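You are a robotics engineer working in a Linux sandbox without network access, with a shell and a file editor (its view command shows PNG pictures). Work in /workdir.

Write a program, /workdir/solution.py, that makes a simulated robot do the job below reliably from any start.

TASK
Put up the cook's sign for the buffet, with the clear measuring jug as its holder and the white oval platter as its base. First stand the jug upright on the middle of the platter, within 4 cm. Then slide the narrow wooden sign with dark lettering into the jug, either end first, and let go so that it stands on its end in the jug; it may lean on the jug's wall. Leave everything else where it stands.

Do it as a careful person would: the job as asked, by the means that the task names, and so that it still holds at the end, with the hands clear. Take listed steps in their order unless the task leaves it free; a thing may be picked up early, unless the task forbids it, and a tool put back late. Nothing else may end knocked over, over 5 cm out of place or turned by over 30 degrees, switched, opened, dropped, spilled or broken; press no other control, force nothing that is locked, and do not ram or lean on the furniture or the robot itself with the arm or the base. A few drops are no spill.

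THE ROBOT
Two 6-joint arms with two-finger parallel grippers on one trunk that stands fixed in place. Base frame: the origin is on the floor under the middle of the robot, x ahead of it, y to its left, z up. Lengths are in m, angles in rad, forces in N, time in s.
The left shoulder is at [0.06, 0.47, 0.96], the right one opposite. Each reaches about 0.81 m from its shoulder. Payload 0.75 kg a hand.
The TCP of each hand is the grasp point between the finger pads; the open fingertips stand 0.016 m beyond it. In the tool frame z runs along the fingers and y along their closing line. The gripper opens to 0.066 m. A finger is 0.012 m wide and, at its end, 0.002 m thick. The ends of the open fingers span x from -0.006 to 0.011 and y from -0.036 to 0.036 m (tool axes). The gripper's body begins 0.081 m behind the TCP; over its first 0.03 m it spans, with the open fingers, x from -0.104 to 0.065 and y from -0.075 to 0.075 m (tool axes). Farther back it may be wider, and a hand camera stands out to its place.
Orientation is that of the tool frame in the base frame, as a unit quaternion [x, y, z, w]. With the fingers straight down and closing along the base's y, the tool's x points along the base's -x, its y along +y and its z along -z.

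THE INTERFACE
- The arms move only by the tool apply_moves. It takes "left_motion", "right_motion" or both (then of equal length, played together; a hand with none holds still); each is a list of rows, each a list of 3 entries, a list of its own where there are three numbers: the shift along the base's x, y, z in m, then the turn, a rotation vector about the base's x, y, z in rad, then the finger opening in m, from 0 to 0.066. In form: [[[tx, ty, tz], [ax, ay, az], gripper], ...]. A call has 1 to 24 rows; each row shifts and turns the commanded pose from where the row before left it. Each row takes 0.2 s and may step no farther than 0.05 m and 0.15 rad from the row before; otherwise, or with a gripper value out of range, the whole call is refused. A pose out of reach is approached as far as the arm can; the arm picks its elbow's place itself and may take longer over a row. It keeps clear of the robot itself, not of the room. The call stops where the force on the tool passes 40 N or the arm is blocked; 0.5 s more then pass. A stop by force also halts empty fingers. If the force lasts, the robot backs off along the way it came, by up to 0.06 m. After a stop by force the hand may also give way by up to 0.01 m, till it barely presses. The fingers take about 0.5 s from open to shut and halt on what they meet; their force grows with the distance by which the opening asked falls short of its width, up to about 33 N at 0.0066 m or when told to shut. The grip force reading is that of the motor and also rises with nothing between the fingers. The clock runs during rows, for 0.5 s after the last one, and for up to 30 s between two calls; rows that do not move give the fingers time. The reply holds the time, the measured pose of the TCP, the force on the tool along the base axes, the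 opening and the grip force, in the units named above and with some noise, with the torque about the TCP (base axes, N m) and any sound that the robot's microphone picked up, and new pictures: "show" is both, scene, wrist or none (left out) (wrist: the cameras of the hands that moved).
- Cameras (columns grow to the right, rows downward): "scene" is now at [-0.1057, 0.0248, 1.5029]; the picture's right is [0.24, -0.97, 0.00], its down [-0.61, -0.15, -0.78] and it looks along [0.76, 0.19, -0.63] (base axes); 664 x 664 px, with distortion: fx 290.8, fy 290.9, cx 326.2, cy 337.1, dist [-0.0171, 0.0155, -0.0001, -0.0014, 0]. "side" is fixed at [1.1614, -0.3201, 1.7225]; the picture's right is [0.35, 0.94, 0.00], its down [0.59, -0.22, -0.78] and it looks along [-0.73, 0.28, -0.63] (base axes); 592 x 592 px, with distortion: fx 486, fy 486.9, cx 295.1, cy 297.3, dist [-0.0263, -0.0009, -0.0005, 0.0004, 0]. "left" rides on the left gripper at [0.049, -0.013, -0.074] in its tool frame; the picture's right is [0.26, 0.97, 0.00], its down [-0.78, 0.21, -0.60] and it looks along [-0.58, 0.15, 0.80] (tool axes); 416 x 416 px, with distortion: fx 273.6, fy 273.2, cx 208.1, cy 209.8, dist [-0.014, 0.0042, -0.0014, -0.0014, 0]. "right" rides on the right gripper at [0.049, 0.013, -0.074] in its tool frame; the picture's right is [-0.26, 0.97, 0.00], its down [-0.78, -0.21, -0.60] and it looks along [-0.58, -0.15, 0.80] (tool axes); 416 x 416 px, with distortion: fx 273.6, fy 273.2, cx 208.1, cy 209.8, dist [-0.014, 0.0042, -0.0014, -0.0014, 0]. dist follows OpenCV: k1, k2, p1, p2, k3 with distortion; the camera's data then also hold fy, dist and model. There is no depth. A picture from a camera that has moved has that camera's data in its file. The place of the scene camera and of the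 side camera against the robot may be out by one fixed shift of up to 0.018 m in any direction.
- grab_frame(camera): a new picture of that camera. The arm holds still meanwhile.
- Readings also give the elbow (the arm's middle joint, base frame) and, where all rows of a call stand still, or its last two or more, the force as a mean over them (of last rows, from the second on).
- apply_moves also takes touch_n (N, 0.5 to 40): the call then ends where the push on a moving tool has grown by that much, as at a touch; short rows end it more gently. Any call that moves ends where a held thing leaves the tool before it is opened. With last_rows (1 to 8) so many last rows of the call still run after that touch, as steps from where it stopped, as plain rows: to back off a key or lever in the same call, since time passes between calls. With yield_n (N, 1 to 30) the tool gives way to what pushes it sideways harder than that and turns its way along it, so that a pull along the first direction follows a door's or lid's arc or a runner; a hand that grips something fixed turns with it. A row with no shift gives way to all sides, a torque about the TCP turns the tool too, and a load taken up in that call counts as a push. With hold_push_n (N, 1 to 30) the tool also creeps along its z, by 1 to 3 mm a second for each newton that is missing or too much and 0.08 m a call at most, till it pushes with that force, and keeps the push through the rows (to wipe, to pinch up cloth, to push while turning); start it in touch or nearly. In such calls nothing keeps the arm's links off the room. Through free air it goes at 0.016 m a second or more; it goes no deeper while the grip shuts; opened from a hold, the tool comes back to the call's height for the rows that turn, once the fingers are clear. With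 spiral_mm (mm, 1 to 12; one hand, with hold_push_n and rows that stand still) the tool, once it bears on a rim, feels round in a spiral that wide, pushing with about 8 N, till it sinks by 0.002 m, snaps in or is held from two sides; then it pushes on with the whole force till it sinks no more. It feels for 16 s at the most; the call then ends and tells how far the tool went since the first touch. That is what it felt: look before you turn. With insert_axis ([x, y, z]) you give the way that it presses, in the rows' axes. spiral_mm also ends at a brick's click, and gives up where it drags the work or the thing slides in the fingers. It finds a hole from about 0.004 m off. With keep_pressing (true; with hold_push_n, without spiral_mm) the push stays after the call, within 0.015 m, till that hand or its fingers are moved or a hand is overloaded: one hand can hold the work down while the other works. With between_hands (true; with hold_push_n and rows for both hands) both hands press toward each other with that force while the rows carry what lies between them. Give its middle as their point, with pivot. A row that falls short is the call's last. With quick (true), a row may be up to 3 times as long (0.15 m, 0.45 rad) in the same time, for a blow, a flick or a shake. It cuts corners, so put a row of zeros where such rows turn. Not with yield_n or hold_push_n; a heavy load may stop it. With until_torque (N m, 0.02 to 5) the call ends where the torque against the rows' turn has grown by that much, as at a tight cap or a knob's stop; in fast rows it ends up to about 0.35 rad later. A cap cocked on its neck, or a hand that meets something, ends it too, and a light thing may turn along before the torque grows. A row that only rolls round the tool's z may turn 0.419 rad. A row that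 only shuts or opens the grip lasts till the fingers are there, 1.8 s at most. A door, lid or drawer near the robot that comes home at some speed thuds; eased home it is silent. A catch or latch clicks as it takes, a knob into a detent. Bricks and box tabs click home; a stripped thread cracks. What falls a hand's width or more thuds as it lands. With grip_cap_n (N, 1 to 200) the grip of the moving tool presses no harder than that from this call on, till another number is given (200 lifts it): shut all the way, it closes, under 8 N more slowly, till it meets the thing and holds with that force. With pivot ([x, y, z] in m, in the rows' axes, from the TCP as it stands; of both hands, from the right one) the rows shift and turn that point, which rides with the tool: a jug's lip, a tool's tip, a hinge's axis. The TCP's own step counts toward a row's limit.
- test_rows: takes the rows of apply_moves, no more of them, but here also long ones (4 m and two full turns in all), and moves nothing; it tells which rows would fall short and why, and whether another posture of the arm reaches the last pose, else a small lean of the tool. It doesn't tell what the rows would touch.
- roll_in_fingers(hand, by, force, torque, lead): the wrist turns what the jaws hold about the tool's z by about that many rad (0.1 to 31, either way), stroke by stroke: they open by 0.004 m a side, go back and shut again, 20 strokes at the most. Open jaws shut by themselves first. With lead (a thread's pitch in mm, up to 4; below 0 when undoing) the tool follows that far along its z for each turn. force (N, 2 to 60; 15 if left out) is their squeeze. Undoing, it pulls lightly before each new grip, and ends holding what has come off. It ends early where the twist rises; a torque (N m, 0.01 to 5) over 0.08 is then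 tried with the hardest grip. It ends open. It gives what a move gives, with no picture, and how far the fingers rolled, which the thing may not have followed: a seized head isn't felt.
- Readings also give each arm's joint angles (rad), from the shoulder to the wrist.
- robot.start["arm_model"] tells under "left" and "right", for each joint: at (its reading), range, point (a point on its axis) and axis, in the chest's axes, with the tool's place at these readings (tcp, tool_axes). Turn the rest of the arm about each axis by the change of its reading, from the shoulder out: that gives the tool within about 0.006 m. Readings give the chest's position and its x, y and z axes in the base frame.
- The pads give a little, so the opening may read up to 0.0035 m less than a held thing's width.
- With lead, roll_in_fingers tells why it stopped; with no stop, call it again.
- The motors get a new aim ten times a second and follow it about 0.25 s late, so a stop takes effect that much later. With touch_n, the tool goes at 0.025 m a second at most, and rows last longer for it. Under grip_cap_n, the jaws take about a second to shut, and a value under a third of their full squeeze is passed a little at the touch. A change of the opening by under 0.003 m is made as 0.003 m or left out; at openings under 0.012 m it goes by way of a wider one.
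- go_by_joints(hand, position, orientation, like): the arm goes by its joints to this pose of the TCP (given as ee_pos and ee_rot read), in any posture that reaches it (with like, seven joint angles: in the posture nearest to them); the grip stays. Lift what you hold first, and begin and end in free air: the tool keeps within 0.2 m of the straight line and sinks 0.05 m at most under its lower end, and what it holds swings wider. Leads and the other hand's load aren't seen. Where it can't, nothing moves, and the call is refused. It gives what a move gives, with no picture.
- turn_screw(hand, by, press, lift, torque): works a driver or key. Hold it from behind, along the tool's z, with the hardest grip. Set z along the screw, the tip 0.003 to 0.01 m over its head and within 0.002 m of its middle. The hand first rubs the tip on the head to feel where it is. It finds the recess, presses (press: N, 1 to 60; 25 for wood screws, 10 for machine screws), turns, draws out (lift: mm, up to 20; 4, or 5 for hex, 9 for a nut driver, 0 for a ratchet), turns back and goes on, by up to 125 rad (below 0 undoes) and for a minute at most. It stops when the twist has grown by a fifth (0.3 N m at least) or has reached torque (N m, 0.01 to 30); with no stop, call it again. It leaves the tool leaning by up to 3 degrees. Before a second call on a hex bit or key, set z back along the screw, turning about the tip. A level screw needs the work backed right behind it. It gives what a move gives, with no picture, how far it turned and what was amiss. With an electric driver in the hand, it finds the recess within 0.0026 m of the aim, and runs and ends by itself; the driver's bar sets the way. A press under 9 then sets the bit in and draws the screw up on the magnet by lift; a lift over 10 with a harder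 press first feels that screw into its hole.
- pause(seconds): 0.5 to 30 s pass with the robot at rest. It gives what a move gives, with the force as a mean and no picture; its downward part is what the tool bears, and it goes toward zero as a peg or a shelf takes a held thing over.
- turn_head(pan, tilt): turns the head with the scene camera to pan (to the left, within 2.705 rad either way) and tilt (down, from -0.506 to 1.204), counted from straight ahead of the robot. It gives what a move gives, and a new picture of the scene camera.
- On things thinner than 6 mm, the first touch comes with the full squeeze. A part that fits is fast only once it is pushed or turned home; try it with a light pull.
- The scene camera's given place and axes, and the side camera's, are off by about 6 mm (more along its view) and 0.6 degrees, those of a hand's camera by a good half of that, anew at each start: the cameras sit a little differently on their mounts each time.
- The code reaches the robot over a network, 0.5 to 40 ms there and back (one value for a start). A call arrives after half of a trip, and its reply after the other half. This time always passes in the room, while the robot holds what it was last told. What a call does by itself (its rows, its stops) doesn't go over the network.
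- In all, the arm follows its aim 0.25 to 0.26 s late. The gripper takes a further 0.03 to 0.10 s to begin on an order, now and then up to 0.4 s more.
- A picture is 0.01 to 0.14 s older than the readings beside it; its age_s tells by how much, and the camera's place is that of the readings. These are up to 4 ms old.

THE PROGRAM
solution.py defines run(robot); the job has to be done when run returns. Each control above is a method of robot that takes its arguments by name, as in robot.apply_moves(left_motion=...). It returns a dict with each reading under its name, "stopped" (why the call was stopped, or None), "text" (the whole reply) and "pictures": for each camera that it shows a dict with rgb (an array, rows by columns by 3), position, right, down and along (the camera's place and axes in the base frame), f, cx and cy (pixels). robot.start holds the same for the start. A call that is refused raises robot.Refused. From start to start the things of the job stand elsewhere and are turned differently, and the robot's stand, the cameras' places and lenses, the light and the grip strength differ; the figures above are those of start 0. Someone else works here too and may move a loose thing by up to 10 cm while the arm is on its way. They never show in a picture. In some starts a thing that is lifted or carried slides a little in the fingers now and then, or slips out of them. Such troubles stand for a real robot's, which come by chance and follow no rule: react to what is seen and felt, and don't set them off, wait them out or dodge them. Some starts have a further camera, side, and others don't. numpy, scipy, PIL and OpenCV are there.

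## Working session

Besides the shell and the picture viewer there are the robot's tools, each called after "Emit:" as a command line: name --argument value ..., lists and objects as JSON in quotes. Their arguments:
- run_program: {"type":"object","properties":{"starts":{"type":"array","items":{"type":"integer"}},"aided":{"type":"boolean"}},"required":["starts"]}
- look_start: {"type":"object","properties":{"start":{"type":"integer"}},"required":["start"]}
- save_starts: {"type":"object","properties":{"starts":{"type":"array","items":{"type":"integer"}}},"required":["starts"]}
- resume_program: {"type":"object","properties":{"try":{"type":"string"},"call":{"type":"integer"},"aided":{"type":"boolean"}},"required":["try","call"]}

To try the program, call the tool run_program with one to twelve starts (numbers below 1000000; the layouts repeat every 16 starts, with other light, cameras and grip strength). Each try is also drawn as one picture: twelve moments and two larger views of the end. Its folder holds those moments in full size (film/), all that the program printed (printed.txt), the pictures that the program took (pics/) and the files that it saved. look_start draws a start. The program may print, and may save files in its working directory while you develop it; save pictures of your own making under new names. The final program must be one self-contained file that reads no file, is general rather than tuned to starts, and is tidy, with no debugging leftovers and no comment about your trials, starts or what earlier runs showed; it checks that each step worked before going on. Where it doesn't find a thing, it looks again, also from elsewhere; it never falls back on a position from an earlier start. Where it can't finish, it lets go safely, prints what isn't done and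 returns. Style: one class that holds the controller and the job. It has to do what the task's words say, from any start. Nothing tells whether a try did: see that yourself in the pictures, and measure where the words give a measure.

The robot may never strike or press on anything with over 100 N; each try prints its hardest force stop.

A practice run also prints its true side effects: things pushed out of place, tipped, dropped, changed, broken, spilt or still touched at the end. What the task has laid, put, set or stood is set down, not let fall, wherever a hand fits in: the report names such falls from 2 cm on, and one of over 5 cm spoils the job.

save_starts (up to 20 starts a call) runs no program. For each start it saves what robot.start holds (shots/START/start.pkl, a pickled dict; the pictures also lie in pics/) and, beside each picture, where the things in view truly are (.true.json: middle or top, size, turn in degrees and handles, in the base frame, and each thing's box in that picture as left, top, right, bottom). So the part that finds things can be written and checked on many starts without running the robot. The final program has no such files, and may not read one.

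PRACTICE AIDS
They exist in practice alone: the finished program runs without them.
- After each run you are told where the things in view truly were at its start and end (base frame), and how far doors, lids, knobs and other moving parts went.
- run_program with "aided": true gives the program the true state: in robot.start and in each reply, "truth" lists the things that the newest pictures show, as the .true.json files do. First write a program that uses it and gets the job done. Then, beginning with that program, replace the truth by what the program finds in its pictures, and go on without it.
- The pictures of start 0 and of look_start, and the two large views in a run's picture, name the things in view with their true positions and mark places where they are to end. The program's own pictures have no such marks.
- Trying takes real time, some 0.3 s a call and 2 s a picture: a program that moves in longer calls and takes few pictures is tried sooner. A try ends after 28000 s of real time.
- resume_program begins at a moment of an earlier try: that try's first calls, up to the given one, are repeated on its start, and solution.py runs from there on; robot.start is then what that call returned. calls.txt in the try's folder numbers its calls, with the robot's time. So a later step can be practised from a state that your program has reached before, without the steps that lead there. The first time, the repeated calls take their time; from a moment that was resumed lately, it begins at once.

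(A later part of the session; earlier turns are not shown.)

```bash
cd /workdir/dev; cat p2_find.py
```

```text
    # ---------------------------------------------------------------- finding the things

    def find_platter(self, views):
        """The smooth white oval that these views show, or None."""
        step = 0.004
        points = grid(*AREA, step, COUNTER + PLATTER_RIM - 0.002)
        votes = np.zeros(points.shape[:2], np.float32)
        for view in views:
            tone = self.flatten(view, blur(view.tone, 0.5), points, step, -9.0)
            rough = morph(tone.mean(axis=2), cv2.MORPH_GRADIENT, 3)
            pale = (tone.min(axis=2) > -0.45) & (np.ptp(tone, axis=2) < 0.15)
            pale |= self.sample(view, view.rgb, points).min(axis=2) > 225
            if pale.sum() > 500:
                white = np.clip(1.5 - rough / max(0.3 * np.percentile(rough[pale], 75), 0.035), 0, 1) * pale
                votes += (2 * white - 1) * self.sample(view, view.clear * (1 - view.olive), points)
        votes = np.clip(votes, -1, 1)
        around, best = grid_around(np.zeros(3), 52.5 * step, step) + step / 2, None
        for yaw in np.arange(0, np.pi, np.pi / 36):
            radius = np.linalg.norm((around @ turn(yaw * UP))[..., :2] / (PLATTER_AXES - 0.005), axis=2)
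            inside, edge, beyond = radius < 1, (radius > 0.85) & (radius < 1), (radius >= 1) & (radius < 1.17)
            kernel = (inside / inside.sum() + edge / edge.sum() - 2 * beyond / beyond.sum()) / 4
            score = cv2.filter2D(votes, -1, kernel.astype(np.float32), borderType=cv2.BORDER_CONSTANT)
            score, at = peaks(score, points, 1, 0)[0]
            if best is None or score > best.score:
                best = Thing(at=np.array([at[0], at[1], COUNTER + PLATTER_WELL]), yaw=yaw, score=score)
        return best if best.score > 0.4 else None

    def guess_jugs(self, view):
        """Likely places of the jug in one far view: where the counter looks dimmed and greenish."""
        red, green, blue = view.tone.transpose(2, 0, 1)
        bright = morph(green, cv2.MORPH_DILATE, 3)
        shade = 0.5 * np.clip(bright, -0.35, 0.1) + 0.5 * np.clip(green, -0.5, 0.1)
        shade -= 1.5 * np.clip(green - 0.7 * red - 0.3 * blue, -0.05, 0.05)
        plain = ((bright > -0.5) & (np.ptp(view.tone, axis=2) < 0.25)).astype(np.float32)
        points = grid(*AREA, 0.008)
        away = heading(azimuth(points - view.p))
        across = np.cross(UP, away)

        def mean(image, sideways, heights=np.linspace(0, 0.09, 7), nearer=0.0):
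            spots = (points + s * (JUG_FOOT + JUG_TAPER * z) * across + z * UP - nearer * away
                     for s, z in product(sideways, heights))
            return np.mean([self.sample(view, image, spot, -0.4) for spot in spots], axis=0)

        inner, outer, middle = np.array([0.3, 0.6, 0.85]), np.array([1.2, 1.45, 1.7]), np.linspace(-0.7, 0.7, 6)
        left, right = (mean(shade, side * outer) - mean(shade, side * inner) for side in (1, -1))
        front = mean(shade, middle, (0, 0.01), 0.07) - mean(shade, middle, (0, 0.01, 0.02), 0.03)
        score = np.minimum(left, right) + (left + right) / 4 + 0.4 * np.clip(front, 0, 0.2) + mean(plain, middle) - 1
        return [at for _, at in peaks(score, points, 4, 0.1)]

    def glass_edges(self, view, others, near, faint):
        """Edges that the view shows in front of the counter and the other views don't."""
        step = max(0.0012, 0.8 * (view.p[2] - COUNTER) / view.lens[0, 0])
        points = grid_around(self.meet(view.p, near + 0.1 * UP - view.p), 0.36, step)

        def flat(source):
            usable = self.sample(source, source.clear * (1 - source.olive), points) > 0.99
            return blur(self.flatten(source, source.tone @ np.float32([1.5, -0.8, 0.3]), points, step), 1.3), usable

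        own, own_usable = flat(view)
        total, weights = np.zeros(own.shape + (2,), np.float32), np.zeros_like(own)
        for other in others:
            behind, usable = flat(other)
            usable = morph(usable & own_usable, cv2.MORPH_ERODE, 7)
            slope = np.dstack(np.gradient(own - behind))
            power = (slope ** 2).sum(axis=2)
            noise = blur(np.minimum(power, 0.02 ** 2), 6, usable) + 0.001 ** 2
            weight = usable * 1e-6 / noise
            total += slope * (weight / np.sqrt(power + 2 * noise + faint ** 2))[..., None]
            weights += weight
        return Thing(view=view, slope=total / (weights[..., None] + 1e-6), corner=points[0, 0], step=step)

    def darkening(self, edges, points, directions):
        """How clearly the view gets darker at these points of the jug, going in these directions."""
        cells = (self.meet(edges.view.p, points - edges.view.p) - edges.corner) / edges.step
        return -(lookup(edges.slope, cells[..., 1], cells[..., 0]) * directions[..., :2]).sum(axis=-1)

    def outline_score(self, edges, feet):
        """How well rim, sides and foot of a jug at each of these places lie on the edges."""
        out = heading(np.linspace(0, 2 * np.pi, 60, endpoint=False))
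        feet = feet.reshape(-1, 1, 3)
        camera = edges.view.p - feet
        cone = JUG_FOOT + JUG_TAPER * camera[..., 2]
        outer_face = (camera * out).sum(axis=-1) - cone
        rim = self.darkening(edges, feet + JUG_RIM * out + JUG_HEIGHT * UP, -out) * np.tanh(-outer_face / 0.015)
        foot = self.darkening(edges, feet + JUG_FOOT * out, -out) * (outer_face > 0)
        score = rim.sum(axis=1) + 0.5 * foot.sum(axis=1)
        grazing = cone / np.maximum(apart(camera, 0), cone)
        heights = np.linspace(0.01, 0.13, 12)[:, None]
        for side in (1, -1):
            normal = heading(azimuth(camera) + side * np.arccos(grazing))
            wall = feet + (JUG_FOOT + JUG_TAPER * heights + 0.0005) * normal + heights * UP
            score += self.darkening(edges, wall, -normal).sum(axis=1) * np.sqrt(1 - grazing[:, 0] ** 2)
        return score / 80

    def handle_score(self, edges, foot):
        """How well the handle, turned to each of YAWS, lies on the edges."""
        out = heading(YAWS)[:, None]
        line = foot + HANDLE_LINE[:, :1] * out + HANDLE_LINE[:, 1:] * UP
        along, across = np.gradient(line, axis=1), np.cross(UP, out)
        wide = HANDLE_HALF[0] * across
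        thick = HANDLE_HALF[1] * np.cross(along / np.linalg.norm(along, axis=-1, keepdims=True), across)
        normal = np.cross(along, line - edges.view.p)
        a, b = ((normal * axis).sum(axis=-1, keepdims=True) for axis in (wide, thick))
        half, normal = (a * wide + b * thick) / np.hypot(a, b), heading(azimuth(normal))
        return (self.darkening(edges, line + half, -normal) + self.darkening(edges, line - half, normal)).mean(axis=1)

    def spout_score(self, edges, foot):
        """How much better than a round rim the spout, opposite each of YAWS, lies on the edges."""
        aside = np.linspace(-0.42, 0.42, 15)
        out = heading(YAWS[:, None] + np.pi + aside)
        bulge = (JUG_SPOUT - JUG_RIM) * np.exp(-(aside / 0.37) ** 2)

        def fit(radius, flare):
            lip = foot + radius[:, None] * out + JUG_HEIGHT * UP
            normal = heading(azimuth(np.gradient(lip, axis=1)) - np.pi / 2)
            inner_face = ((lip - edges.view.p) * (normal - flare * UP)).sum(axis=-1)
            return (self.darkening(edges, lip, -normal) * np.tanh(inner_face / 0.015)).mean(axis=1)

        return fit(JUG_RIM + bulge, 0.4) - 0.7 * fit(JUG_RIM + 0 * bulge, JUG_TAPER)

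    def find_jug(self, view, others, near, half=0.13, faint=0.0):
        """The best place within half of near for an upright jug that this view shows and the others don't."""
        edges = self.glass_edges(view, others, near, faint)
        at, score = near, 0.0
        for size, step in ((half, 0.002), (0.002, 0.0005)):
            feet = grid_around(self.resting(at), size, step).reshape(-1, 3)
            score, at = peaks(self.outline_score(edges, feet), feet, 1, 0)[0]
        return Thing(at=at, score=score, turns=self.handle_score(edges, at) + self.spout_score(edges, at))

    def resting(self, point):
        """The spot of the counter or the platter under this point."""
        on_platter = self.platter is not None and self.platter_radius(point) < 0.8
        return np.array([point[0], point[1], COUNTER + PLATTER_WELL * on_platter])

    def platter_radius(self, points):
        """0 at the platter's middle and 1 at its edge."""
        local = (points - self.platter.at) @ turn(self.platter.yaw * UP)
        return np.linalg.norm(local[..., :2] / PLATTER_AXES, axis=-1)

    def sign_cover(self, view, at, axes, pixels, softness):
        """How far a sign at this pose covers each of the pixels, from 0 to 1."""
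        corners = self.project(view, at + (CORNERS * (SIGN_HALF - 0.001)) @ axes.T)
        hull = corners[cv2.convexHull(corners.astype(np.float32), returnPoints=False).ravel()]
        sides = np.roll(hull, -1, axis=0) - hull
        normals = sides[:, ::-1] * (1, -1) / (np.linalg.norm(sides, axis=1, keepdims=True) + 1e-9)
        outside = (pixels @ normals.T - (hull * normals).sum(axis=1)).max(axis=1)
        return 0.5 - 0.5 * np.tanh((outside + 0.4) / softness)

    def fit_sign(self, views, at, axes, leeway):
        """Shift and turn the sign, in its own axes and by about leeway, onto what the views show."""
        change, leeway = np.zeros(6), np.array(leeway)

        def pose(values):
            return at + axes @ (values * leeway)[:3], axes @ turn((values * leeway)[3:])

        for coarseness in (0.012, 0.004, 0.001):
            patches = []
            for view in views:
                centre, now = pose(change)
                scale = view.lens[0, 0] / np.linalg.norm(centre - view.p)
                rows, columns = np.nonzero(view.clear)
                pixels = np.column_stack([columns, rows])
                margin = (0.012 + 2 * coarseness) * scale
                pixels = pixels[self.sign_cover(view, centre, now, pixels, margin) > 0.1]
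                pixels = pixels[::len(pixels) // 1500 + 1]
                if len(pixels) > 50:
                    softness = max(1.0, coarseness * scale)
                    patches.append((view, pixels, softness, blur(view.olive, 0.8 * softness, view.clear)[tuple(pixels.T[::-1])]))

            def misfit(values):
                parts = [(self.sign_cover(view, *pose(values), pixels, softness) - olive) * 25 / np.sqrt(len(pixels))
                         for view, pixels, softness, olive in patches]
                return np.concatenate(parts + [2 * values])

            change = least_squares(misfit, change + 1e-3, max_nfev=20).x
        overlaps = []
        for view, pixels, _, olive in patches:
            cover = self.sign_cover(view, *pose(change), pixels, 1.0)
            if cover.sum() > 30:
                overlaps.append(np.minimum(cover, olive).sum() / np.maximum(cover, olive).sum())
        return Thing(at=pose(change)[0], R=pose(change)[1], score=min(overlaps, default=0.0), overlaps=overlaps)

    def find_sign(self, views):
        """The sign, on its edge or on its face, as all these views show it, or None."""
        fits = []
        for view in views:
            _, labels, stats, _ = cv2.connectedComponentsWithStats(view.olive.astype(np.uint8))
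            for label in np.argsort(-stats[1:, cv2.CC_STAT_AREA])[:40] + 1:
                pixels = np.argwhere(labels == label)[::2, ::-1]
                spots = self.meet(view.p, self.rays(view, pixels) @ view.R.T, COUNTER + 0.025)
                centre = spots.mean(axis=0)
                if len(spots) < 40 or not (AREA[0] < centre[0] < AREA[1] and AREA[2] < centre[1] < AREA[3]):
                    continue
                spread, directions = np.linalg.eigh(np.cov(spots[:, :2].T))
                if not (0.02 ** 2 < spread[1] < 0.08 ** 2 and spread[0] > 0.003 ** 2):
                    continue
                along = turn(azimuth(directions[:, 1]) * UP)
                for axes, half, leeway in ((along, SIGN_HALF[2], (0.1, 0.1, 0.003, 0.02, 0.03, 1.0)),
                                           (along @ turn([np.pi / 2, 0, 0]), SIGN_HALF[1], (0.1, 0.003, 0.1, 0.03, 1.0, 0.04))):
                    fits.append(self.fit_sign(views, self.resting(centre) + half * UP, axes, leeway))
        best = max(fits, key=lambda fit: fit.score, default=None)
        if best is None:
            return None
        slanting = self.fit_sign(views, best.at, best.R, (0.02, 0.02, 0.02, 0.2, 0.2, 0.2))
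        if slanting.score > best.score + (0.04 if len(slanting.overlaps) > 1 else 0.12):
            best = slanting
        return best if best.score > 0.6 else None

    def find_standing_sign(self, views):
        """The sign if these views show it on its end in the jug, else None."""
        centre = self.jug.at + (JUG_FLOOR + SIGN_HALF[0]) * UP
        if not any(self.sample(view, view.olive, centre + grid_around(0.04 * UP, 0.04, 0.004)).any() for view in views):
            return None
        fits = [self.fit_sign(views, centre, turn(yaw * UP) @ turn([0, np.pi / 2, 0]), (0.006, 0.03, 0.03, 1.0, 0.4, 0.4))
                for yaw in np.radians([0, 60, 120])]
        best = max(fits, key=lambda fit: fit.score)
        stands = abs(best.R[2, 0]) > 0.75 and apart(best.at, centre) < 0.04 and abs(best.at[2] - centre[2]) < 0.02
        return best if best.score > 0.5 and stands else None
```

```bash
cd /workdir/dev; cat p3_arm.py
```

```text
    # ---------------------------------------------------------------- arms

    def model_arm(self, hand):
        start = self.robot.start
        model, picture = start["arm_model"][hand], start["pictures"][hand]
        points, at = np.array(model["point"]) + start["chest position"], model["at"]
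        upper, fore = points[3] - points[1], points[5] - points[3]
        rise, forward = np.arctan2(upper[2], upper[0]), np.arctan2(fore[2], fore[0])
        p, R = self.read_pose(hand)
        axes = Rotation.from_matrix(np.column_stack([picture["right"], picture["down"], picture["along"]])).as_matrix()
        return Thing(shoulder=points[1], upper=np.linalg.norm(upper), fore=np.linalg.norm(fore),
                     palm=np.linalg.norm(np.array(model["tcp"]) - model["point"][5]),
                     rise=rise + at[1], straight=at[3] - rise + forward, sense=np.sign(model["axis"][0][2]),
                     limits=np.delete(model["range"], 2, axis=0), camera=(R.T @ (picture["position"] - p), R.T @ axes),
                     offsets=np.zeros(6), shift=np.zeros(3), mount=np.zeros(6), views=[],
                     home=np.delete(at, 2), aim=np.delete(at, 2), opening=OPEN, load=None)

    @staticmethod
    def inverse(arm, p, R):
        """The six joint angles for a tool pose, with the elbow up and the wrist bent down."""
        wrist = p - arm.palm * R[:, 2] - arm.shoulder
        span = np.linalg.norm(wrist)
        cosine = np.clip((span ** 2 - arm.upper ** 2 - arm.fore ** 2) / (2 * arm.upper * arm.fore), -1, 1)
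        bend, yaw = np.arccos(cosine), azimuth(wrist)
        rise = np.arcsin(wrist[2] / span) + np.arctan2(arm.fore * np.sin(bend), arm.upper + arm.fore * cosine)
        local = Rotation.from_euler("ZY", [yaw, bend - rise]).as_matrix().T @ R[:, ::-1] * (1, 1, -1)
        twist, roll = np.arctan2(local[1, 0], -local[2, 0]), np.arctan2(local[0, 1], local[0, 2])
        return np.array([arm.sense * yaw, arm.rise - rise, arm.straight + bend,
                         arm.sense * twist, np.arccos(np.clip(local[0, 0], -1, 1)), arm.sense * roll])

    @staticmethod
    def forward(arm, q):
        upper = Rotation.from_euler("ZY", [arm.sense * q[0], q[1] - arm.rise]).as_matrix()
        fore = upper @ turn([0, q[2] - arm.straight, 0])
        tool = fore @ Rotation.from_euler("XYX", q[3:] * (arm.sense, 1, arm.sense)).as_matrix()
        p = arm.shoulder + arm.upper * upper[:, 0] + arm.fore * fore[:, 0] + arm.palm * tool[:, 0]
        return p, (tool * (1, 1, -1))[:, ::-1]

    def read_pose(self, hand):
        return np.array(self.now[hand + "_ee_pos"]), Rotation.from_quat(self.now[hand + "_ee_rot"]).as_matrix()

    def angles(self, hand):
        return self.inverse(self.arms[hand], *self.read_pose(hand))

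    def joints(self, hand, p, R):
        """What the joints read when the tool truly is at this pose."""
        arm = self.arms[hand]
        return self.inverse(arm, p - arm.shift, R) - arm.offsets

    def tool_at(self, hand, q):
        """Where the tool truly is when the joints read q."""
        arm = self.arms[hand]
        p, R = self.forward(arm, q + arm.offsets)
        return p + arm.shift, R

    def pose(self, hand):
        return self.tool_at(hand, self.angles(hand))

    def bearing(self, hand, point):
        return azimuth(point - self.arms[hand].shoulder)

    def strain(self, hand, poses):
        """How awkward the worst of these successive poses is; infinite if the arm can't go through them."""
        arm, worst, before = self.arms[hand], 0.0, None
        for pose in poses:
            q = self.joints(hand, *pose)
            room = np.minimum(q - arm.limits[:, 0], arm.limits[:, 1] - q).min()
            bend = q[2] + min(arm.offsets[2], 0) - arm.straight
            if room < 0.12 or bend < 0.4 or q[4] < 0.25 or (before is not None and np.abs(q - before).max() > 1.8):
                return np.inf
            worst = max(worst, 3 * max(0, 0.75 - bend) + 2 * max(0, 0.55 - q[4]) + 3 * max(0, 0.4 - room))
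            before = q
        return worst

    @staticmethod
    def hand_points(p, R, opening):
        """Points on the fingers, and points on the rest of the hand."""
        fingers = [(x * (0.009 + 0.29 * back), y * (opening / 2 + thick * (0.01 + 0.45 * back)), -back)
                   for back in (-0.016, 0, 0.02, 0.05) for y in (-1, 1) for x, thick in ((-1, 0), (1, 0), (0, 1))]
        body = list(product((-0.025, 0.025), (-0.075, -0.04, 0, 0.04, 0.075), (-0.081,)))
        body += product((0.04, 0.065), (-0.022, 0.022), (-0.065, -0.09))
        body += product((-0.06, -0.104), (-0.022, 0.022), (-0.09, -0.135))
        body += product((-0.035, 0.035), (-0.035, 0.035), (-0.14, -0.21))
        return p + np.array(fingers) @ R.T, p + np.array(body) @ R.T

    @staticmethod
    def sign_points(at, axes):
        return at + (np.array(list(product(np.linspace(-1, 1, 7), (-1, 1), (-1, 1)))) * SIGN_HALF) @ axes.T

    def gap(self, points, ignore=()):
        """The least room between these points and the counter, the platter, the jug and the sign."""
        def box(at, axes, half):
            beyond = np.abs((points - at) @ axes) - half
            return np.linalg.norm(np.maximum(beyond, 0), axis=1) + np.minimum(beyond.max(axis=1), 0)

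        gaps = {"counter": points[:, 2] - COUNTER}
        if self.platter:
            radius = np.maximum(self.platter_radius(points), 1e-3)
            height = np.interp(radius, (0.6, 0.97), (PLATTER_WELL, PLATTER_RIM))
            gaps["platter"] = np.maximum(apart(points, self.platter.at) * (1 - 1 / radius), gaps["counter"] - height)
        if self.jug:
            foot, axes = self.jug.at, turn(self.jug.yaw * UP)
            z = points[:, 2] - foot[2]
            gaps["wall"] = np.maximum(apart(points, foot) - JUG_FOOT - JUG_TAPER * np.minimum(z, JUG_HEIGHT), z - JUG_HEIGHT)
            gaps["handle"] = box(foot + axes @ (0.08, 0, 0.087), axes, (JUG_HANDLE - 0.08, HANDLE_HALF[0], 0.056))
            gaps["spout"] = box(foot + axes @ (-0.06, 0, JUG_HEIGHT - 0.015), axes, (JUG_SPOUT - 0.06, 0.016, 0.015))
        if self.sign:
            gaps["sign"] = box(self.sign.at, self.sign.R, SIGN_HALF)
        return min(gap.min() for name, gap in gaps.items() if name not in ignore)

    def hand_gap(self, pose, opening=OPEN, ignore=()):
        return self.gap(np.vstack(self.hand_points(*pose, opening)), ignore)

    def check(self, hand, reply):
        """Take in the reply to a move, and make sure that nothing stopped the hand or fell out of it."""
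        arm, self.now = self.arms[hand], reply
        if reply["stopped"]:
            arm.aim = self.angles(hand)
        if arm.load and reply[hand + "_opening"] < arm.load.least_opening:
            name, arm.load = arm.load.name, None
            if name == "jug":
                self.expected = [self.pose(hand)[0]]
            raise RuntimeError(f"the {name} slipped out of the {hand} hand")
        if reply["stopped"]:
            raise RuntimeError(reply["stopped"])

    def command(self, hand, rows, **options):
        for first in range(0, len(rows), 24):
            motion = [[shift.tolist(), spin.tolist(), float(self.arms[hand].opening)] for shift, spin in rows[first:first + 24]]
            self.check(hand, self.robot.apply_moves(**{hand + "_motion": motion}, **options))

    def aim_at(self, hand, before, q):
        """The pose to command so that the joints, for all their friction, go from before to q."""
        arm, step = self.arms[hand], q - before
        wanted, lag = np.where(step > 0, LAG_RISING, LAG_FALLING), arm.aim - before
        wanted[1] *= apart(self.forward(arm, q)[0], arm.shoulder)
        arm.aim = q + lag + np.clip(wanted - lag, np.minimum(6 * step, 0), np.maximum(6 * step, 0))
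        return self.forward(arm, arm.aim)

    def glide(self, hand, poses, pace=0.02):
        """Go through the poses on straight lines, pace metres a row."""
        arm, q, (p, R), rows = self.arms[hand], self.angles(hand), self.pose(hand), []
        path = []
        for next_p, next_R in poses:
            spin = turn_vector(next_R @ R.T)
            count = int(max(np.linalg.norm(next_p - p) / pace, np.linalg.norm(spin) / 0.09)) + 1
            path += [(p + share * (next_p - p), turn(share * spin) @ R) for share in np.linspace(0, 1, count + 1)[1:]]
            p, R = next_p, next_R
        if arm.load:
            arm.load.trail += path
        aimed = self.forward(arm, arm.aim)
        for pose in path:
            before, q, last = q, self.joints(hand, *pose), aimed
            aimed = self.aim_at(hand, before, q)
            shift, spin = aimed[0] - last[0], turn_vector(aimed[1] @ last[1].T)
            count = int(max(np.linalg.norm(shift) / 0.045, np.linalg.norm(spin) / 0.14)) + 1
            rows += [(shift / count, spin / count)] * count
        self.command(hand, rows)
        if np.linalg.norm(self.pose(hand)[0] - p) > 0.03:
            arm.aim = self.angles(hand)
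            raise RuntimeError(f"the {hand} arm fell short")

    def reach(self, hand, poses, pace, within=0.003):
        """Glide through the poses, and make up for what is still missing at the last one."""
        for _ in range(4):
            self.glide(hand, poses, pace)
            poses, (p, R) = poses[-1:], self.pose(hand)
            if np.linalg.norm(poses[0][0] - p) < within and np.linalg.norm(turn_vector(poses[0][1] @ R.T)) < 0.025:
                return

    def set_fingers(self, hand, opening):
        self.arms[hand].opening = opening
        self.command(hand, [STILL] * 4)
        return self.now[hand + "_opening"]

    def set_down(self, hand):
        """Lower the hand until what it holds bears on something."""
        arm = self.arms[hand]
        for _ in range(2):
            before, height = self.angles(hand), self.pose(hand)[0][2]
            self.command(hand, [STILL] * 10, hold_push_n=3, insert_axis=[0, 0, -1])
            arm.aim = arm.aim + self.angles(hand) - before
            if height - self.pose(hand)[0][2] < 0.022:
                return

    def sweep(self, hand, first, last):
        """Poses on the way from one set of joint angles to another."""
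        count = int(np.abs(last - first).max() / 0.08) + 2
        return [self.tool_at(hand, q) for q in np.linspace(first, last, count)[1:]]

    def travel(self, hand, last):
        """Take the empty hand to these joint angles, over the things if they are in the way."""
        first, lift = self.angles(hand), np.array([0, -0.35, 0, 0, 0, 0])
        routes = ([first, last], [first, last + lift, last], [first, first + lift, last],
                  [first, first + lift, last + lift, last])
        wanted = min([0.04] + [self.hand_gap(self.tool_at(hand, q)) - 0.002 for q in (first, last)])

        def room(route):
            return min([wanted] + [self.hand_gap(pose) for leg in zip(route, route[1:]) for pose in self.sweep(hand, *leg)])

        route = max(routes, key=room)
        for a, b in zip(route, route[1:]):
            for q in np.linspace(a, b, int(np.abs(b - a).max() / 1.6) + 2)[1:]:
                p, R = self.aim_at(hand, self.angles(hand), q)
                self.check(hand, self.robot.go_by_joints(
                    hand=hand, position=p.tolist(), orientation=Rotation.from_matrix(R).as_quat().tolist(),
                    like=np.insert(q, 2, 0).tolist()))

    def parked(self, hand):
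        return np.abs(self.angles(hand) - self.arms[hand].home).max() < 0.15

    def park(self, hand):
        if not self.parked(hand):
            self.travel(hand, self.arms[hand].home)

    def roll_side(self, hand):
        """To which side of its arm a hand with the camera on top can point without rolling all the way round."""
        roll = self.angles(hand)[5]
        return self.arms[hand].sense * (np.sign(roll) if abs(roll) > 0.3 else -1)
```

```bash
cd /workdir/dev; cat p4_job.py
```

```text
    # ---------------------------------------------------------------- looking

    def lookout(self, hand, target, aside, least_tilt):
        """Joint angles with which the hand's camera sees the target from above, clear of the fingers; or None."""
        offset, axes = self.arms[hand].camera

        def pose(tilt):
            R = leaning(self.bearing(hand, target) + self.roll_side(hand) * aside, tilt)
            return target - R @ (axes @ (0, -0.072, 0.24) + offset), R

        cost, tilt = min((self.strain(hand, [pose(tilt)]) + 6 * tilt, tilt) for tilt in np.arange(least_tilt, 1.5, 0.05))
        return self.joints(hand, *pose(tilt)) if cost < np.inf else None

    def search(self, find):
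        """What find makes of the scene picture, else of a new one, else of hand pictures from along the counter."""
        found = find([self.scene]) or find([self.scene_view()])
        for hand, y in (("left", 0.3), ("left", 0.05), ("left", 0.55), ("right", -0.1), ("right", -0.4)):
            angles = None if found else self.lookout(hand, np.array([0.5, y, COUNTER + 0.16]), 0.25, 0.6)
            if angles is not None:
                self.park(self.other(hand))
                self.travel(hand, angles)
                found = find([self.hand_view(hand)])
        return found

    def survey_jug(self, hand, near):
        """Look down on this place until the pictures agree on the jug and its handle. Returns it and them."""
        views, jug = [], None
        for aside, least_tilt in ((0.25, 0.5), (0.6, 0.5), (0.95, 0.5), (0.4, 1.0), (-0.3, 0.5), (-0.7, 0.5)):
            angles = self.lookout(hand, near + 0.125 * UP, aside, least_tilt)
            if angles is None:
                continue
            self.travel(hand, angles)
            view = self.hand_view(hand)
            if view.ties is not None:
                views.append(view)
            if view.ties is None or len(views) < 2:
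                continue
            finds = [self.find_jug(v, [o for o in views if o is not v] + [self.map], near) for v in views]
            same = [f for f in finds if f.score > 0.2 and apart(f.at, finds[-1].at) < 0.008]
            if len(same) >= 2:
                turns = np.mean([f.turns for f in same], axis=0)
                jug = Thing(at=np.mean([f.at for f in same], axis=0), yaw=YAWS[turns.argmax()])
                near = jug.at
                if turns.max() > turns[np.cos(YAWS - jug.yaw) < 0.94].max() + 0.4:
                    break
            elif finds[-1].score > 0.25:
                near, jug = finds[-1].at, None
            elif len(views) >= 4 and jug is None:
                break
        return jug, views

    def locate_jug(self):
        """Survey the places where the jug is expected, and then those where the scene picture hints at it."""
        for near in self.expected + self.guess_jugs(self.scene):
            left, right = (apart(near, self.arms[hand].shoulder) for hand in ("left", "right"))
            hand = "left" if left < max(right, 0.66) else "right"
            self.park(self.other(hand))
            jug, views = self.survey_jug(hand, self.resting(near))
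            if jug:
                self.expected = [jug.at]
                return jug, views
        self.expected = []
        raise RuntimeError("no upright jug was found")

    def check_jug_stayed(self):
        """Make sure that the jug's outline has not gone from the scene camera's picture."""
        now = self.scene_view()
        if self.find_jug(self.scene, [now], self.jug.at, 0.004, faint=0.02).score > 0.26:
            self.expected = [self.find_jug(now, [self.scene], self.jug.at, faint=0.02).at]
            raise RuntimeError("the jug is no longer where it was")

    def look(self):
        """Find the platter, the jug and the sign afresh."""
        self.scene = self.scene_view()
        self.platter = self.search(self.find_platter)
        if self.platter is None:
            raise RuntimeError("the platter was not found")
        self.sign = self.find_sign([self.scene]) or self.sign
        self.jug, views = self.locate_jug()
        self.platter = self.find_platter([self.scene] + views) or self.platter
        self.sign = self.find_standing_sign([self.scene] + views)
        self.sign_stands = self.sign is not None
        self.sign = self.sign or self.search(self.find_sign)

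    # ---------------------------------------------------------------- the jug

    @staticmethod
    def pinch(foot, direction, side, tilt):
        """The pose that pinches the jug's wall on that side, with the fingers leaning along the rim."""
        out, ahead = heading(direction + side * np.pi / 2), heading(direction)
        p = foot + (JUG_RIM - 0.004) * out + (0.004 + 0.011 * tilt) * ahead + (JUG_HEIGHT - 0.044 + 0.037 * tilt) * UP
        return p, leaning(direction, tilt)

    def way_to_rim(self, foot, direction, side, tilt):
        """Poses to start from, to pause at with the fingertips just over the rim, and to pinch in."""
        (p, R), ahead = self.pinch(foot, direction, side, tilt), heading(direction)
        above = p + (0.075 - 0.042 * tilt) * UP - 0.024 * ahead
        return [(above + 0.03 * UP - 0.04 * ahead, R), (above, R), (p, R)]

    def plan_landing(self, hand, goal, side, tilt):
        """(strain, direction) of the best way to hold the jug when it is set down at goal."""
        def strain(direction):
            p, R = self.pinch(goal, direction, side, tilt)
            return self.strain(hand, [(p + 0.02 * UP, R)] + self.way_to_rim(goal, direction, side, tilt)[1:])

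        directions = self.bearing(hand, goal) + side * np.array([0.4, 0.55, 0.25, 0.7, 0.85])
        return min(((strain(direction), direction) for direction in directions), key=lambda choice: choice[0])

    def plan_jug_move(self, hand, goal):
        """The steepest easy grip on the rim, clear of handle and spout, that takes the jug to goal; or None."""
        jug, plans = self.jug, []
        for side, tilt in product((1, -1), np.radians([20, 25, 30, 35, 40, 45, 50, 56, 62])):
            landing, last = self.plan_landing(hand, goal, side, tilt)
            for aside in np.arange(0.2, 1.35, 0.1):
                direction = self.bearing(hand, jug.at) + side * aside
                askew = np.arcsin(abs(np.sin(direction - jug.yaw)))
                if askew > 0.75 or landing == np.inf:
                    continue
                way = self.way_to_rim(jug.at, direction, side, tilt)
                cost = max(landing, self.strain(hand, way + [(way[-1][0] + 0.02 * UP, way[-1][1])]))
                cost += 4 * tilt ** 2 + 6 * max(0, askew - 0.3) ** 2 + 0.05 * (side != self.roll_side(hand))
                if cost < np.inf and self.hand_gap(way[-1], ignore=["wall"]) > 0.005:
                    plans.append(Thing(cost=cost, hand=hand, goal=goal, direction=direction, side=side, tilt=tilt,
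                                       last_yaw=jug.yaw + last - direction))
        return min(plans, key=lambda plan: plan.cost, default=None)

    def relay_spot(self, hand):
        """A free spot of the counter where this hand can put the jug and the left hand can easily get it."""
        step = 0.01
        points = grid(*AREA, step)
        tone = self.flatten(self.map, self.map.tone, points, step, -9.0)
        stone = morph((tone.min(axis=2) > -0.45) & (np.ptp(tone, axis=2) < 0.3), cv2.MORPH_CLOSE, 3)
        room = cv2.distanceTransform(np.pad(stone.astype(np.uint8), 1), cv2.DIST_L2, 5)[1:-1, 1:-1] * step
        from_platter = apart(points, self.platter.at) * (1 - 1 / np.maximum(self.platter_radius(points), 1e-3))
        cost = np.maximum(apart(points, self.arms["left"].shoulder), 0.57) + 0.1 * apart(points, self.jug.at)
        cost += 1.5 * np.maximum(0, apart(points, self.arms[hand].shoulder) - 0.6)
        cost += 10 * np.maximum(0, 0.08 - room) + 10 * np.maximum(0, 0.07 - from_platter)
        if self.sign:
            from_sign = apart(points[:, :, None], self.sign_points(self.sign.at, self.sign.R)).min(axis=2)
            cost += 5 * np.maximum(0, 0.085 - from_sign) + 0.5 * np.maximum(0, JUG_HANDLE + 0.015 - from_sign)
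        return peaks(-cost, points, 1, 0)[0][1]

    def platter_goal(self):
        """The middle of the platter, or a little short of it where the arm is at full stretch."""
        at = self.platter.at
        short = np.clip(apart(at, self.arms["left"].shoulder) - 0.63, 0, 0.015)
        return at - short * heading(self.bearing("left", at))

    def jug_offset(self):
        """How far from the platter's middle the jug stands: by its axis, or by its middle with the handle if more."""
        middle = self.jug.at + (JUG_HANDLE - JUG_SPOUT) / 2 * heading(self.jug.yaw)
        return max(apart(self.jug.at, self.platter.at), apart(middle, self.platter.at))

    def choose_jug_move(self):
        """Straight to the platter if a firm grip does it, else first to where the left hand gets such a grip."""
        direct = self.plan_jug_move("left", self.platter_goal())
        if direct and (direct.cost < 2.0 or self.platter_radius(self.jug.at) < 1):
            return direct
        relays = []
        for hand in self.arms:
            spot, shoulder = self.relay_spot(hand), self.arms["left"].shoulder
            if apart(spot, shoulder) < apart(self.jug.at, shoulder) - 0.025:
                relays.append(self.plan_jug_move(hand, spot))
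        plan = min(filter(None, relays), key=lambda relay: relay.cost, default=direct)
        if plan is None:
            raise RuntimeError("neither hand can move the jug")
        return plan

    def take_jug(self, plan):
        hand, grip = plan.hand, (plan.direction, plan.side, plan.tilt)
        self.park(self.other(hand))
        self.travel(hand, self.joints(hand, *self.way_to_rim(self.jug.at, *grip)[0]))
        self.hand_view(hand)
        _, above, pinch = self.way_to_rim(self.jug.at, *grip)
        self.reach(hand, [above], 0.015, 0.004)
        self.check_jug_stayed()
        self.reach(hand, [pinch], 0.012)
        if not 0.0015 < self.set_fingers(hand, 0.0) < 0.025:
            raise RuntimeError("the fingers did not get the jug's rim")
        self.arms[hand].load = Thing(name="jug", least_opening=0.001, trail=[pinch])

    def jug_height(self, spot, clearance):
        """The lowest height at which the jug's foot passes over this spot with that clearance."""
        around = grid_around(spot, 0.12, 0.01).reshape(-1, 3)
        radius = self.platter_radius(around)
        around[:, 2] = COUNTER + np.interp(radius, (0.6, 0.97, 1.0, 1.01), (PLATTER_WELL, PLATTER_RIM, PLATTER_RIM, 0))
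        if self.sign:
            sign = self.sign_points(self.sign.at, self.sign.R)
            sign[:, 2] = np.maximum(sign[:, 2], COUNTER + 2 * SIGN_HALF[2])     # from afar, edge and face look alike
            around = np.vstack([around, sign])
        return (around[:, 2] - np.maximum(0, apart(around, spot) - JUG_FOOT - 0.02)).max() + clearance

    def carry_jug(self, plan, foot, direction, goal):
        """Take the held jug from over foot to over goal, no higher than it has to be. Returns the hand's direction."""
        strain, last = self.plan_landing(plan.hand, goal, plan.side, plan.tilt)
        if strain == np.inf:
            raise RuntimeError("the jug's place is out of reach")
        clearance = np.interp(plan.tilt, np.radians([35, 50]), (0.018, 0.008))
        poses = []
        for share in np.linspace(0, 1, int(apart(foot, goal) / 0.018) + 2):
            spot = foot + share * (goal - foot)
            spot[2] = self.jug_height(spot, clearance)
            poses.append(self.pinch(spot, direction + share * (last - direction), plan.side, plan.tilt))
        self.glide(plan.hand, poses[:1], 0.008)
        self.glide(plan.hand, poses[1:], 0.025)
        return last

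    def move_jug(self):
        plan = self.choose_jug_move()
        hand, foot, direction = plan.hand, self.jug.at, plan.direction
        self.take_jug(plan)
        if self.platter_radius(plan.goal) > 1:
            direction, foot = self.carry_jug(plan, foot, direction, plan.goal), plan.goal
        else:
            for _ in range(3):
                goal = self.platter_goal() - (JUG_HANDLE - JUG_SPOUT) / 4 * heading(plan.last_yaw)
                if apart(foot, goal) < 0.015:
                    break
                direction, foot = self.carry_jug(plan, foot, direction, goal), goal
                self.platter = self.find_platter([self.scene_view(), self.hand_view(hand)]) or self.platter
        self.jug, self.expected = Thing(at=foot, yaw=plan.last_yaw), [foot]
        way = self.way_to_rim(foot, direction, plan.side, plan.tilt)
        self.reach(hand, [(way[-1][0] + 0.01 * UP, way[-1][1])], 0.008, 0.005)
        self.put_down(hand)
        self.glide(hand, way[1::-1], 0.015)

    # ---------------------------------------------------------------- the sign

    def sign_grip(self, sign, end, tilt):
        """The pose, and the width between the fingers, for taking the sign by that end from above."""
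        along = sign.R[:, 0] * -end
        upright = 1 + np.abs(sign.R[2, 1:]).argmax()
        top = sign.R[:, upright] * np.sign(sign.R[2, upright])
        frame = np.column_stack([-along, np.cross(along, top), top])
        p = sign.at - (SIGN_HALF[0] - 0.016) * along + 0.004 * top
        return (p, frame @ leaning(0.0, -tilt)), 2 * SIGN_HALF[3 - upright]

    def way_to_sign(self, sign, end, tilt):
        (p, R), _ = self.sign_grip(sign, end, tilt)
        return [(p - back * R[:, 2] + up * UP, R) for back, up in ((0.1, 0.04), (0.06, 0.015), (0.02, 0.025), (0, 0))]

    def plan_sign_grip(self):
        plans = []
        for end, tilt in product((1, -1), np.radians([25, 35, 45])):
            way, width = self.way_to_sign(self.sign, end, tilt), self.sign_grip(self.sign, end, tilt)[1]
            lifted = (way[-1][0] + 0.12 * UP, way[-1][1])
            cost = self.strain("left", way + [lifted]) + 2 * abs(tilt - np.radians(35))
            for opening in np.arange(OPEN, width + 0.015, -0.007):
                room = min(self.hand_gap(pose, opening, ["sign", "counter"]) for pose in way + [lifted])
                if room > 0 and cost < np.inf:
                    tight = 60 * max(0, 0.012 - min(room, (opening - width) / 2))
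                    plans.append(Thing(cost=cost + tight, end=end, tilt=tilt, opening=opening))
        if not plans:
            raise RuntimeError("the sign lies where the hand can't take it")
        return min(plans, key=lambda plan: plan.cost)

    def watch_sign(self, views):
        """Add a picture of the left hand to these views, and place the sign by what they all show."""
        views.append(self.hand_view("left"))
        seen = self.find_sign(views)
        if seen is None or apart(seen.at, self.sign.at) > 0.03:
            raise RuntimeError("the sign is no longer where it was")
        if seen.R[:, 0] @ self.sign.R[:, 0] < 0:
            seen.R = seen.R * (-1, -1, 1)
        self.sign = seen

    def take_sign(self):
        hand, views = "left", [self.scene]
        self.park("right")
        angles = self.lookout(hand, self.sign.at + 0.05 * UP, 0.25, 0.5)
        if angles is not None:
            self.travel(hand, angles)
            self.watch_sign(views)
        plan = self.plan_sign_grip()
        self.travel(hand, self.joints(hand, *self.way_to_sign(self.sign, plan.end, plan.tilt)[0]))
        self.arms[hand].opening = plan.opening
        for stage in (1, 2):
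            self.reach(hand, [self.way_to_sign(self.sign, plan.end, plan.tilt)[stage]], 0.015, 0.004)
            self.watch_sign(views)
        grip, width = self.sign_grip(self.sign, plan.end, plan.tilt)
        self.reach(hand, [grip], 0.01)
        if abs(self.set_fingers(hand, 0.0) - width + 0.001) > 0.005:
            raise RuntimeError("the fingers did not get the sign")
        p, R = self.pose(hand)
        self.arms[hand].load = Thing(name="sign", least_opening=width - 0.008, trail=[grip],
                                     at=R.T @ (self.sign.at - p) * (1, 0, 1),
                                     R=grip[1].T @ self.sign.R * (-plan.end, -plan.end, 1))
        self.sign = None
        return grip

    def held_sign(self, pose):
        load = self.arms["left"].load
        return pose[0] + pose[1] @ load.at, pose[1] @ load.R

    def way_into_jug(self, direction, lean):
        """Tool poses that bring the sign's foot beside the jug, over its mouth, half way in and near its floor."""
        load = self.arms["left"].load
        along = load.R[:, 0]
        foot, tilt = load.at + SIGN_HALF[0] * along, np.arctan2(-along[0], along[2])
        back = -heading(self.bearing("left", self.jug.at))
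        stations = ((0.11, JUG_HEIGHT + 0.035, lean), (0, JUG_HEIGHT + 0.025, lean), (0, 0.085, lean / 2),
                    (0, JUG_FLOOR + 0.01, 0))
        poses = []
        for distance, height, slant in stations:
            R = leaning(direction, tilt + slant)
            poses.append((self.jug.at + distance * back + height * UP - R @ foot, R))
        return poses

    def plan_insertion(self, start):
        """The easiest way into the jug for the held sign, with the swing that leads there from start."""
        plans, first = [], self.joints("left", *start)
        for aside, lean in product((-0.55, -0.35, 0.25, 0.4, 0.55, 0.7), (0.0, 0.12, 0.24, 0.36, 0.48)):
            direction = self.bearing("left", self.jug.at) + aside
            way = self.way_into_jug(direction, lean)
            cost = self.strain("left", way) + lean
            if cost < np.inf:
                last = self.joints("left", *way[0])
                plans.append(Thing(cost=cost + 0.3 * np.abs(last - first).max(), direction=direction, lean=lean, last=last))
        for plan in sorted(plans, key=lambda plan: plan.cost):
            plan.swing = self.sweep("left", first, plan.last)
            if all(min(self.hand_gap(pose, 0.02), self.gap(self.sign_points(*self.held_sign(pose)))) > 0.02 for pose in plan.swing):
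                return plan
        raise RuntimeError("there is no way into the jug")

    def check_held_sign(self):
        """Measure how the sign sits in the fingers now."""
        load, (p, R) = self.arms["left"].load, self.pose("left")
        closing = np.abs(load.R[1]) > 0.7
        leeway = np.append(np.where(closing, 0.002, 0.02), np.where(closing, 0.3, 0.01))
        seen = self.fit_sign([self.scene_view(), self.hand_view("left")], *self.held_sign((p, R)), leeway)
        if seen.score > 0.5:
            load.at, load.R = R.T @ (seen.at - p), R.T @ seen.R
        return seen

    def move_sign(self):
        if self.sign is None:
            raise RuntimeError("the sign was not found")
        hand, grip = "left", self.take_sign()
        lifted = (grip[0] + 0.12 * UP, grip[1])
        plan = self.plan_insertion(lifted)
        self.glide(hand, [lifted], 0.015)
        self.glide(hand, plan.swing)
        self.check_held_sign()
        self.reach(hand, self.way_into_jug(plan.direction, plan.lean)[1:2], 0.02, 0.005)
        self.check_held_sign()
        self.check_jug_stayed()
        self.reach(hand, self.way_into_jug(plan.direction, plan.lean)[1:], 0.012, 0.005)
        at, axes = self.held_sign(self.pose(hand))
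        self.put_down(hand)
        self.sign = Thing(at=at, R=axes)
        p, R = self.pose(hand)
        self.glide(hand, [(p - 0.07 * R[:, 2], R)], 0.012)

    # ---------------------------------------------------------------- the job

    def __init__(self, robot):
        self.robot, self.now = robot, robot.start
        self.arms = {hand: self.model_arm(hand) for hand in ("left", "right")}
        self.platter = self.jug = self.sign = None
        self.sign_stands = False
        self.expected, self.anchors = [], []
        self.map = self.scene = self.new_view(robot.start["pictures"]["scene"])
        for hand in self.arms:
            self.hand_view(hand, robot.start["pictures"][hand])

    @staticmethod
    def other(hand):
        return "right" if hand == "left" else "left"

    def put_down(self, hand):
        """Lower what the hand holds until it bears on something, and let go of it."""
        if self.arms[hand].load:
            self.set_down(hand)
            self.arms[hand].load = None
            self.set_fingers(hand, 0.045 if self.now[hand + "_opening"] < 0.03 else OPEN)

    def take_back(self, hand):
        """Carry what the hand holds back along the way it came."""
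        load, p = self.arms[hand].load, self.pose(hand)[0]
        if load:
            nearest = np.argmin([np.linalg.norm(pose[0] - p) for pose in load.trail])
            self.glide(hand, load.trail[nearest:0:-1] + [(load.trail[0][0] + 0.01 * UP, load.trail[0][1])], 0.03)

    def back_off(self, hand):
        """Draw the open hand up and away from whatever it is near."""
        if not self.parked(hand):
            self.arms[hand].load = None
            self.set_fingers(hand, max(0.045, self.arms[hand].opening))
            p, R = self.pose(hand)
            self.glide(hand, [(p + 0.05 * UP - 0.04 * heading(self.bearing(hand, p)), R)])

    def clear_hand(self, hand):
        self.park(hand)
        if self.arms[hand].opening < OPEN:
            self.set_fingers(hand, OPEN)

    def attempt(self, action, *arguments):
        """Do it, and tell whether it went without trouble."""
        try:
            action(*arguments)
        except (RuntimeError, self.robot.Refused) as trouble:
            print("Trouble:", trouble)
            return False
        return True

    def step(self):
        """Look, note what is still to do, and do the first of it."""
        self.look()
        self.to_do = [task for task, done in (("the jug is not on the middle of the platter", self.jug_offset() < 0.031),
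                                              ("the sign does not stand in the jug", self.sign_stands)) if not done]
        if self.sign_stands:
            self.finished = True
        elif self.jug_offset() >= 0.031:
            self.move_jug()
        else:
            self.move_sign()

    def run(self):
        self.finished, self.to_do = False, ["nothing has been moved"]
        for _ in range(10):
            remedies = [] if self.attempt(self.step) else [self.take_back, self.put_down, self.back_off]
            for remedy, hand in product(remedies + [self.clear_hand], self.arms):
                self.attempt(remedy, hand)
            if self.finished:
                break
        print("Not done: " + "; ".join(self.to_do) if self.to_do else "Done.")


def run(robot):
    SignJob(robot).run()
```

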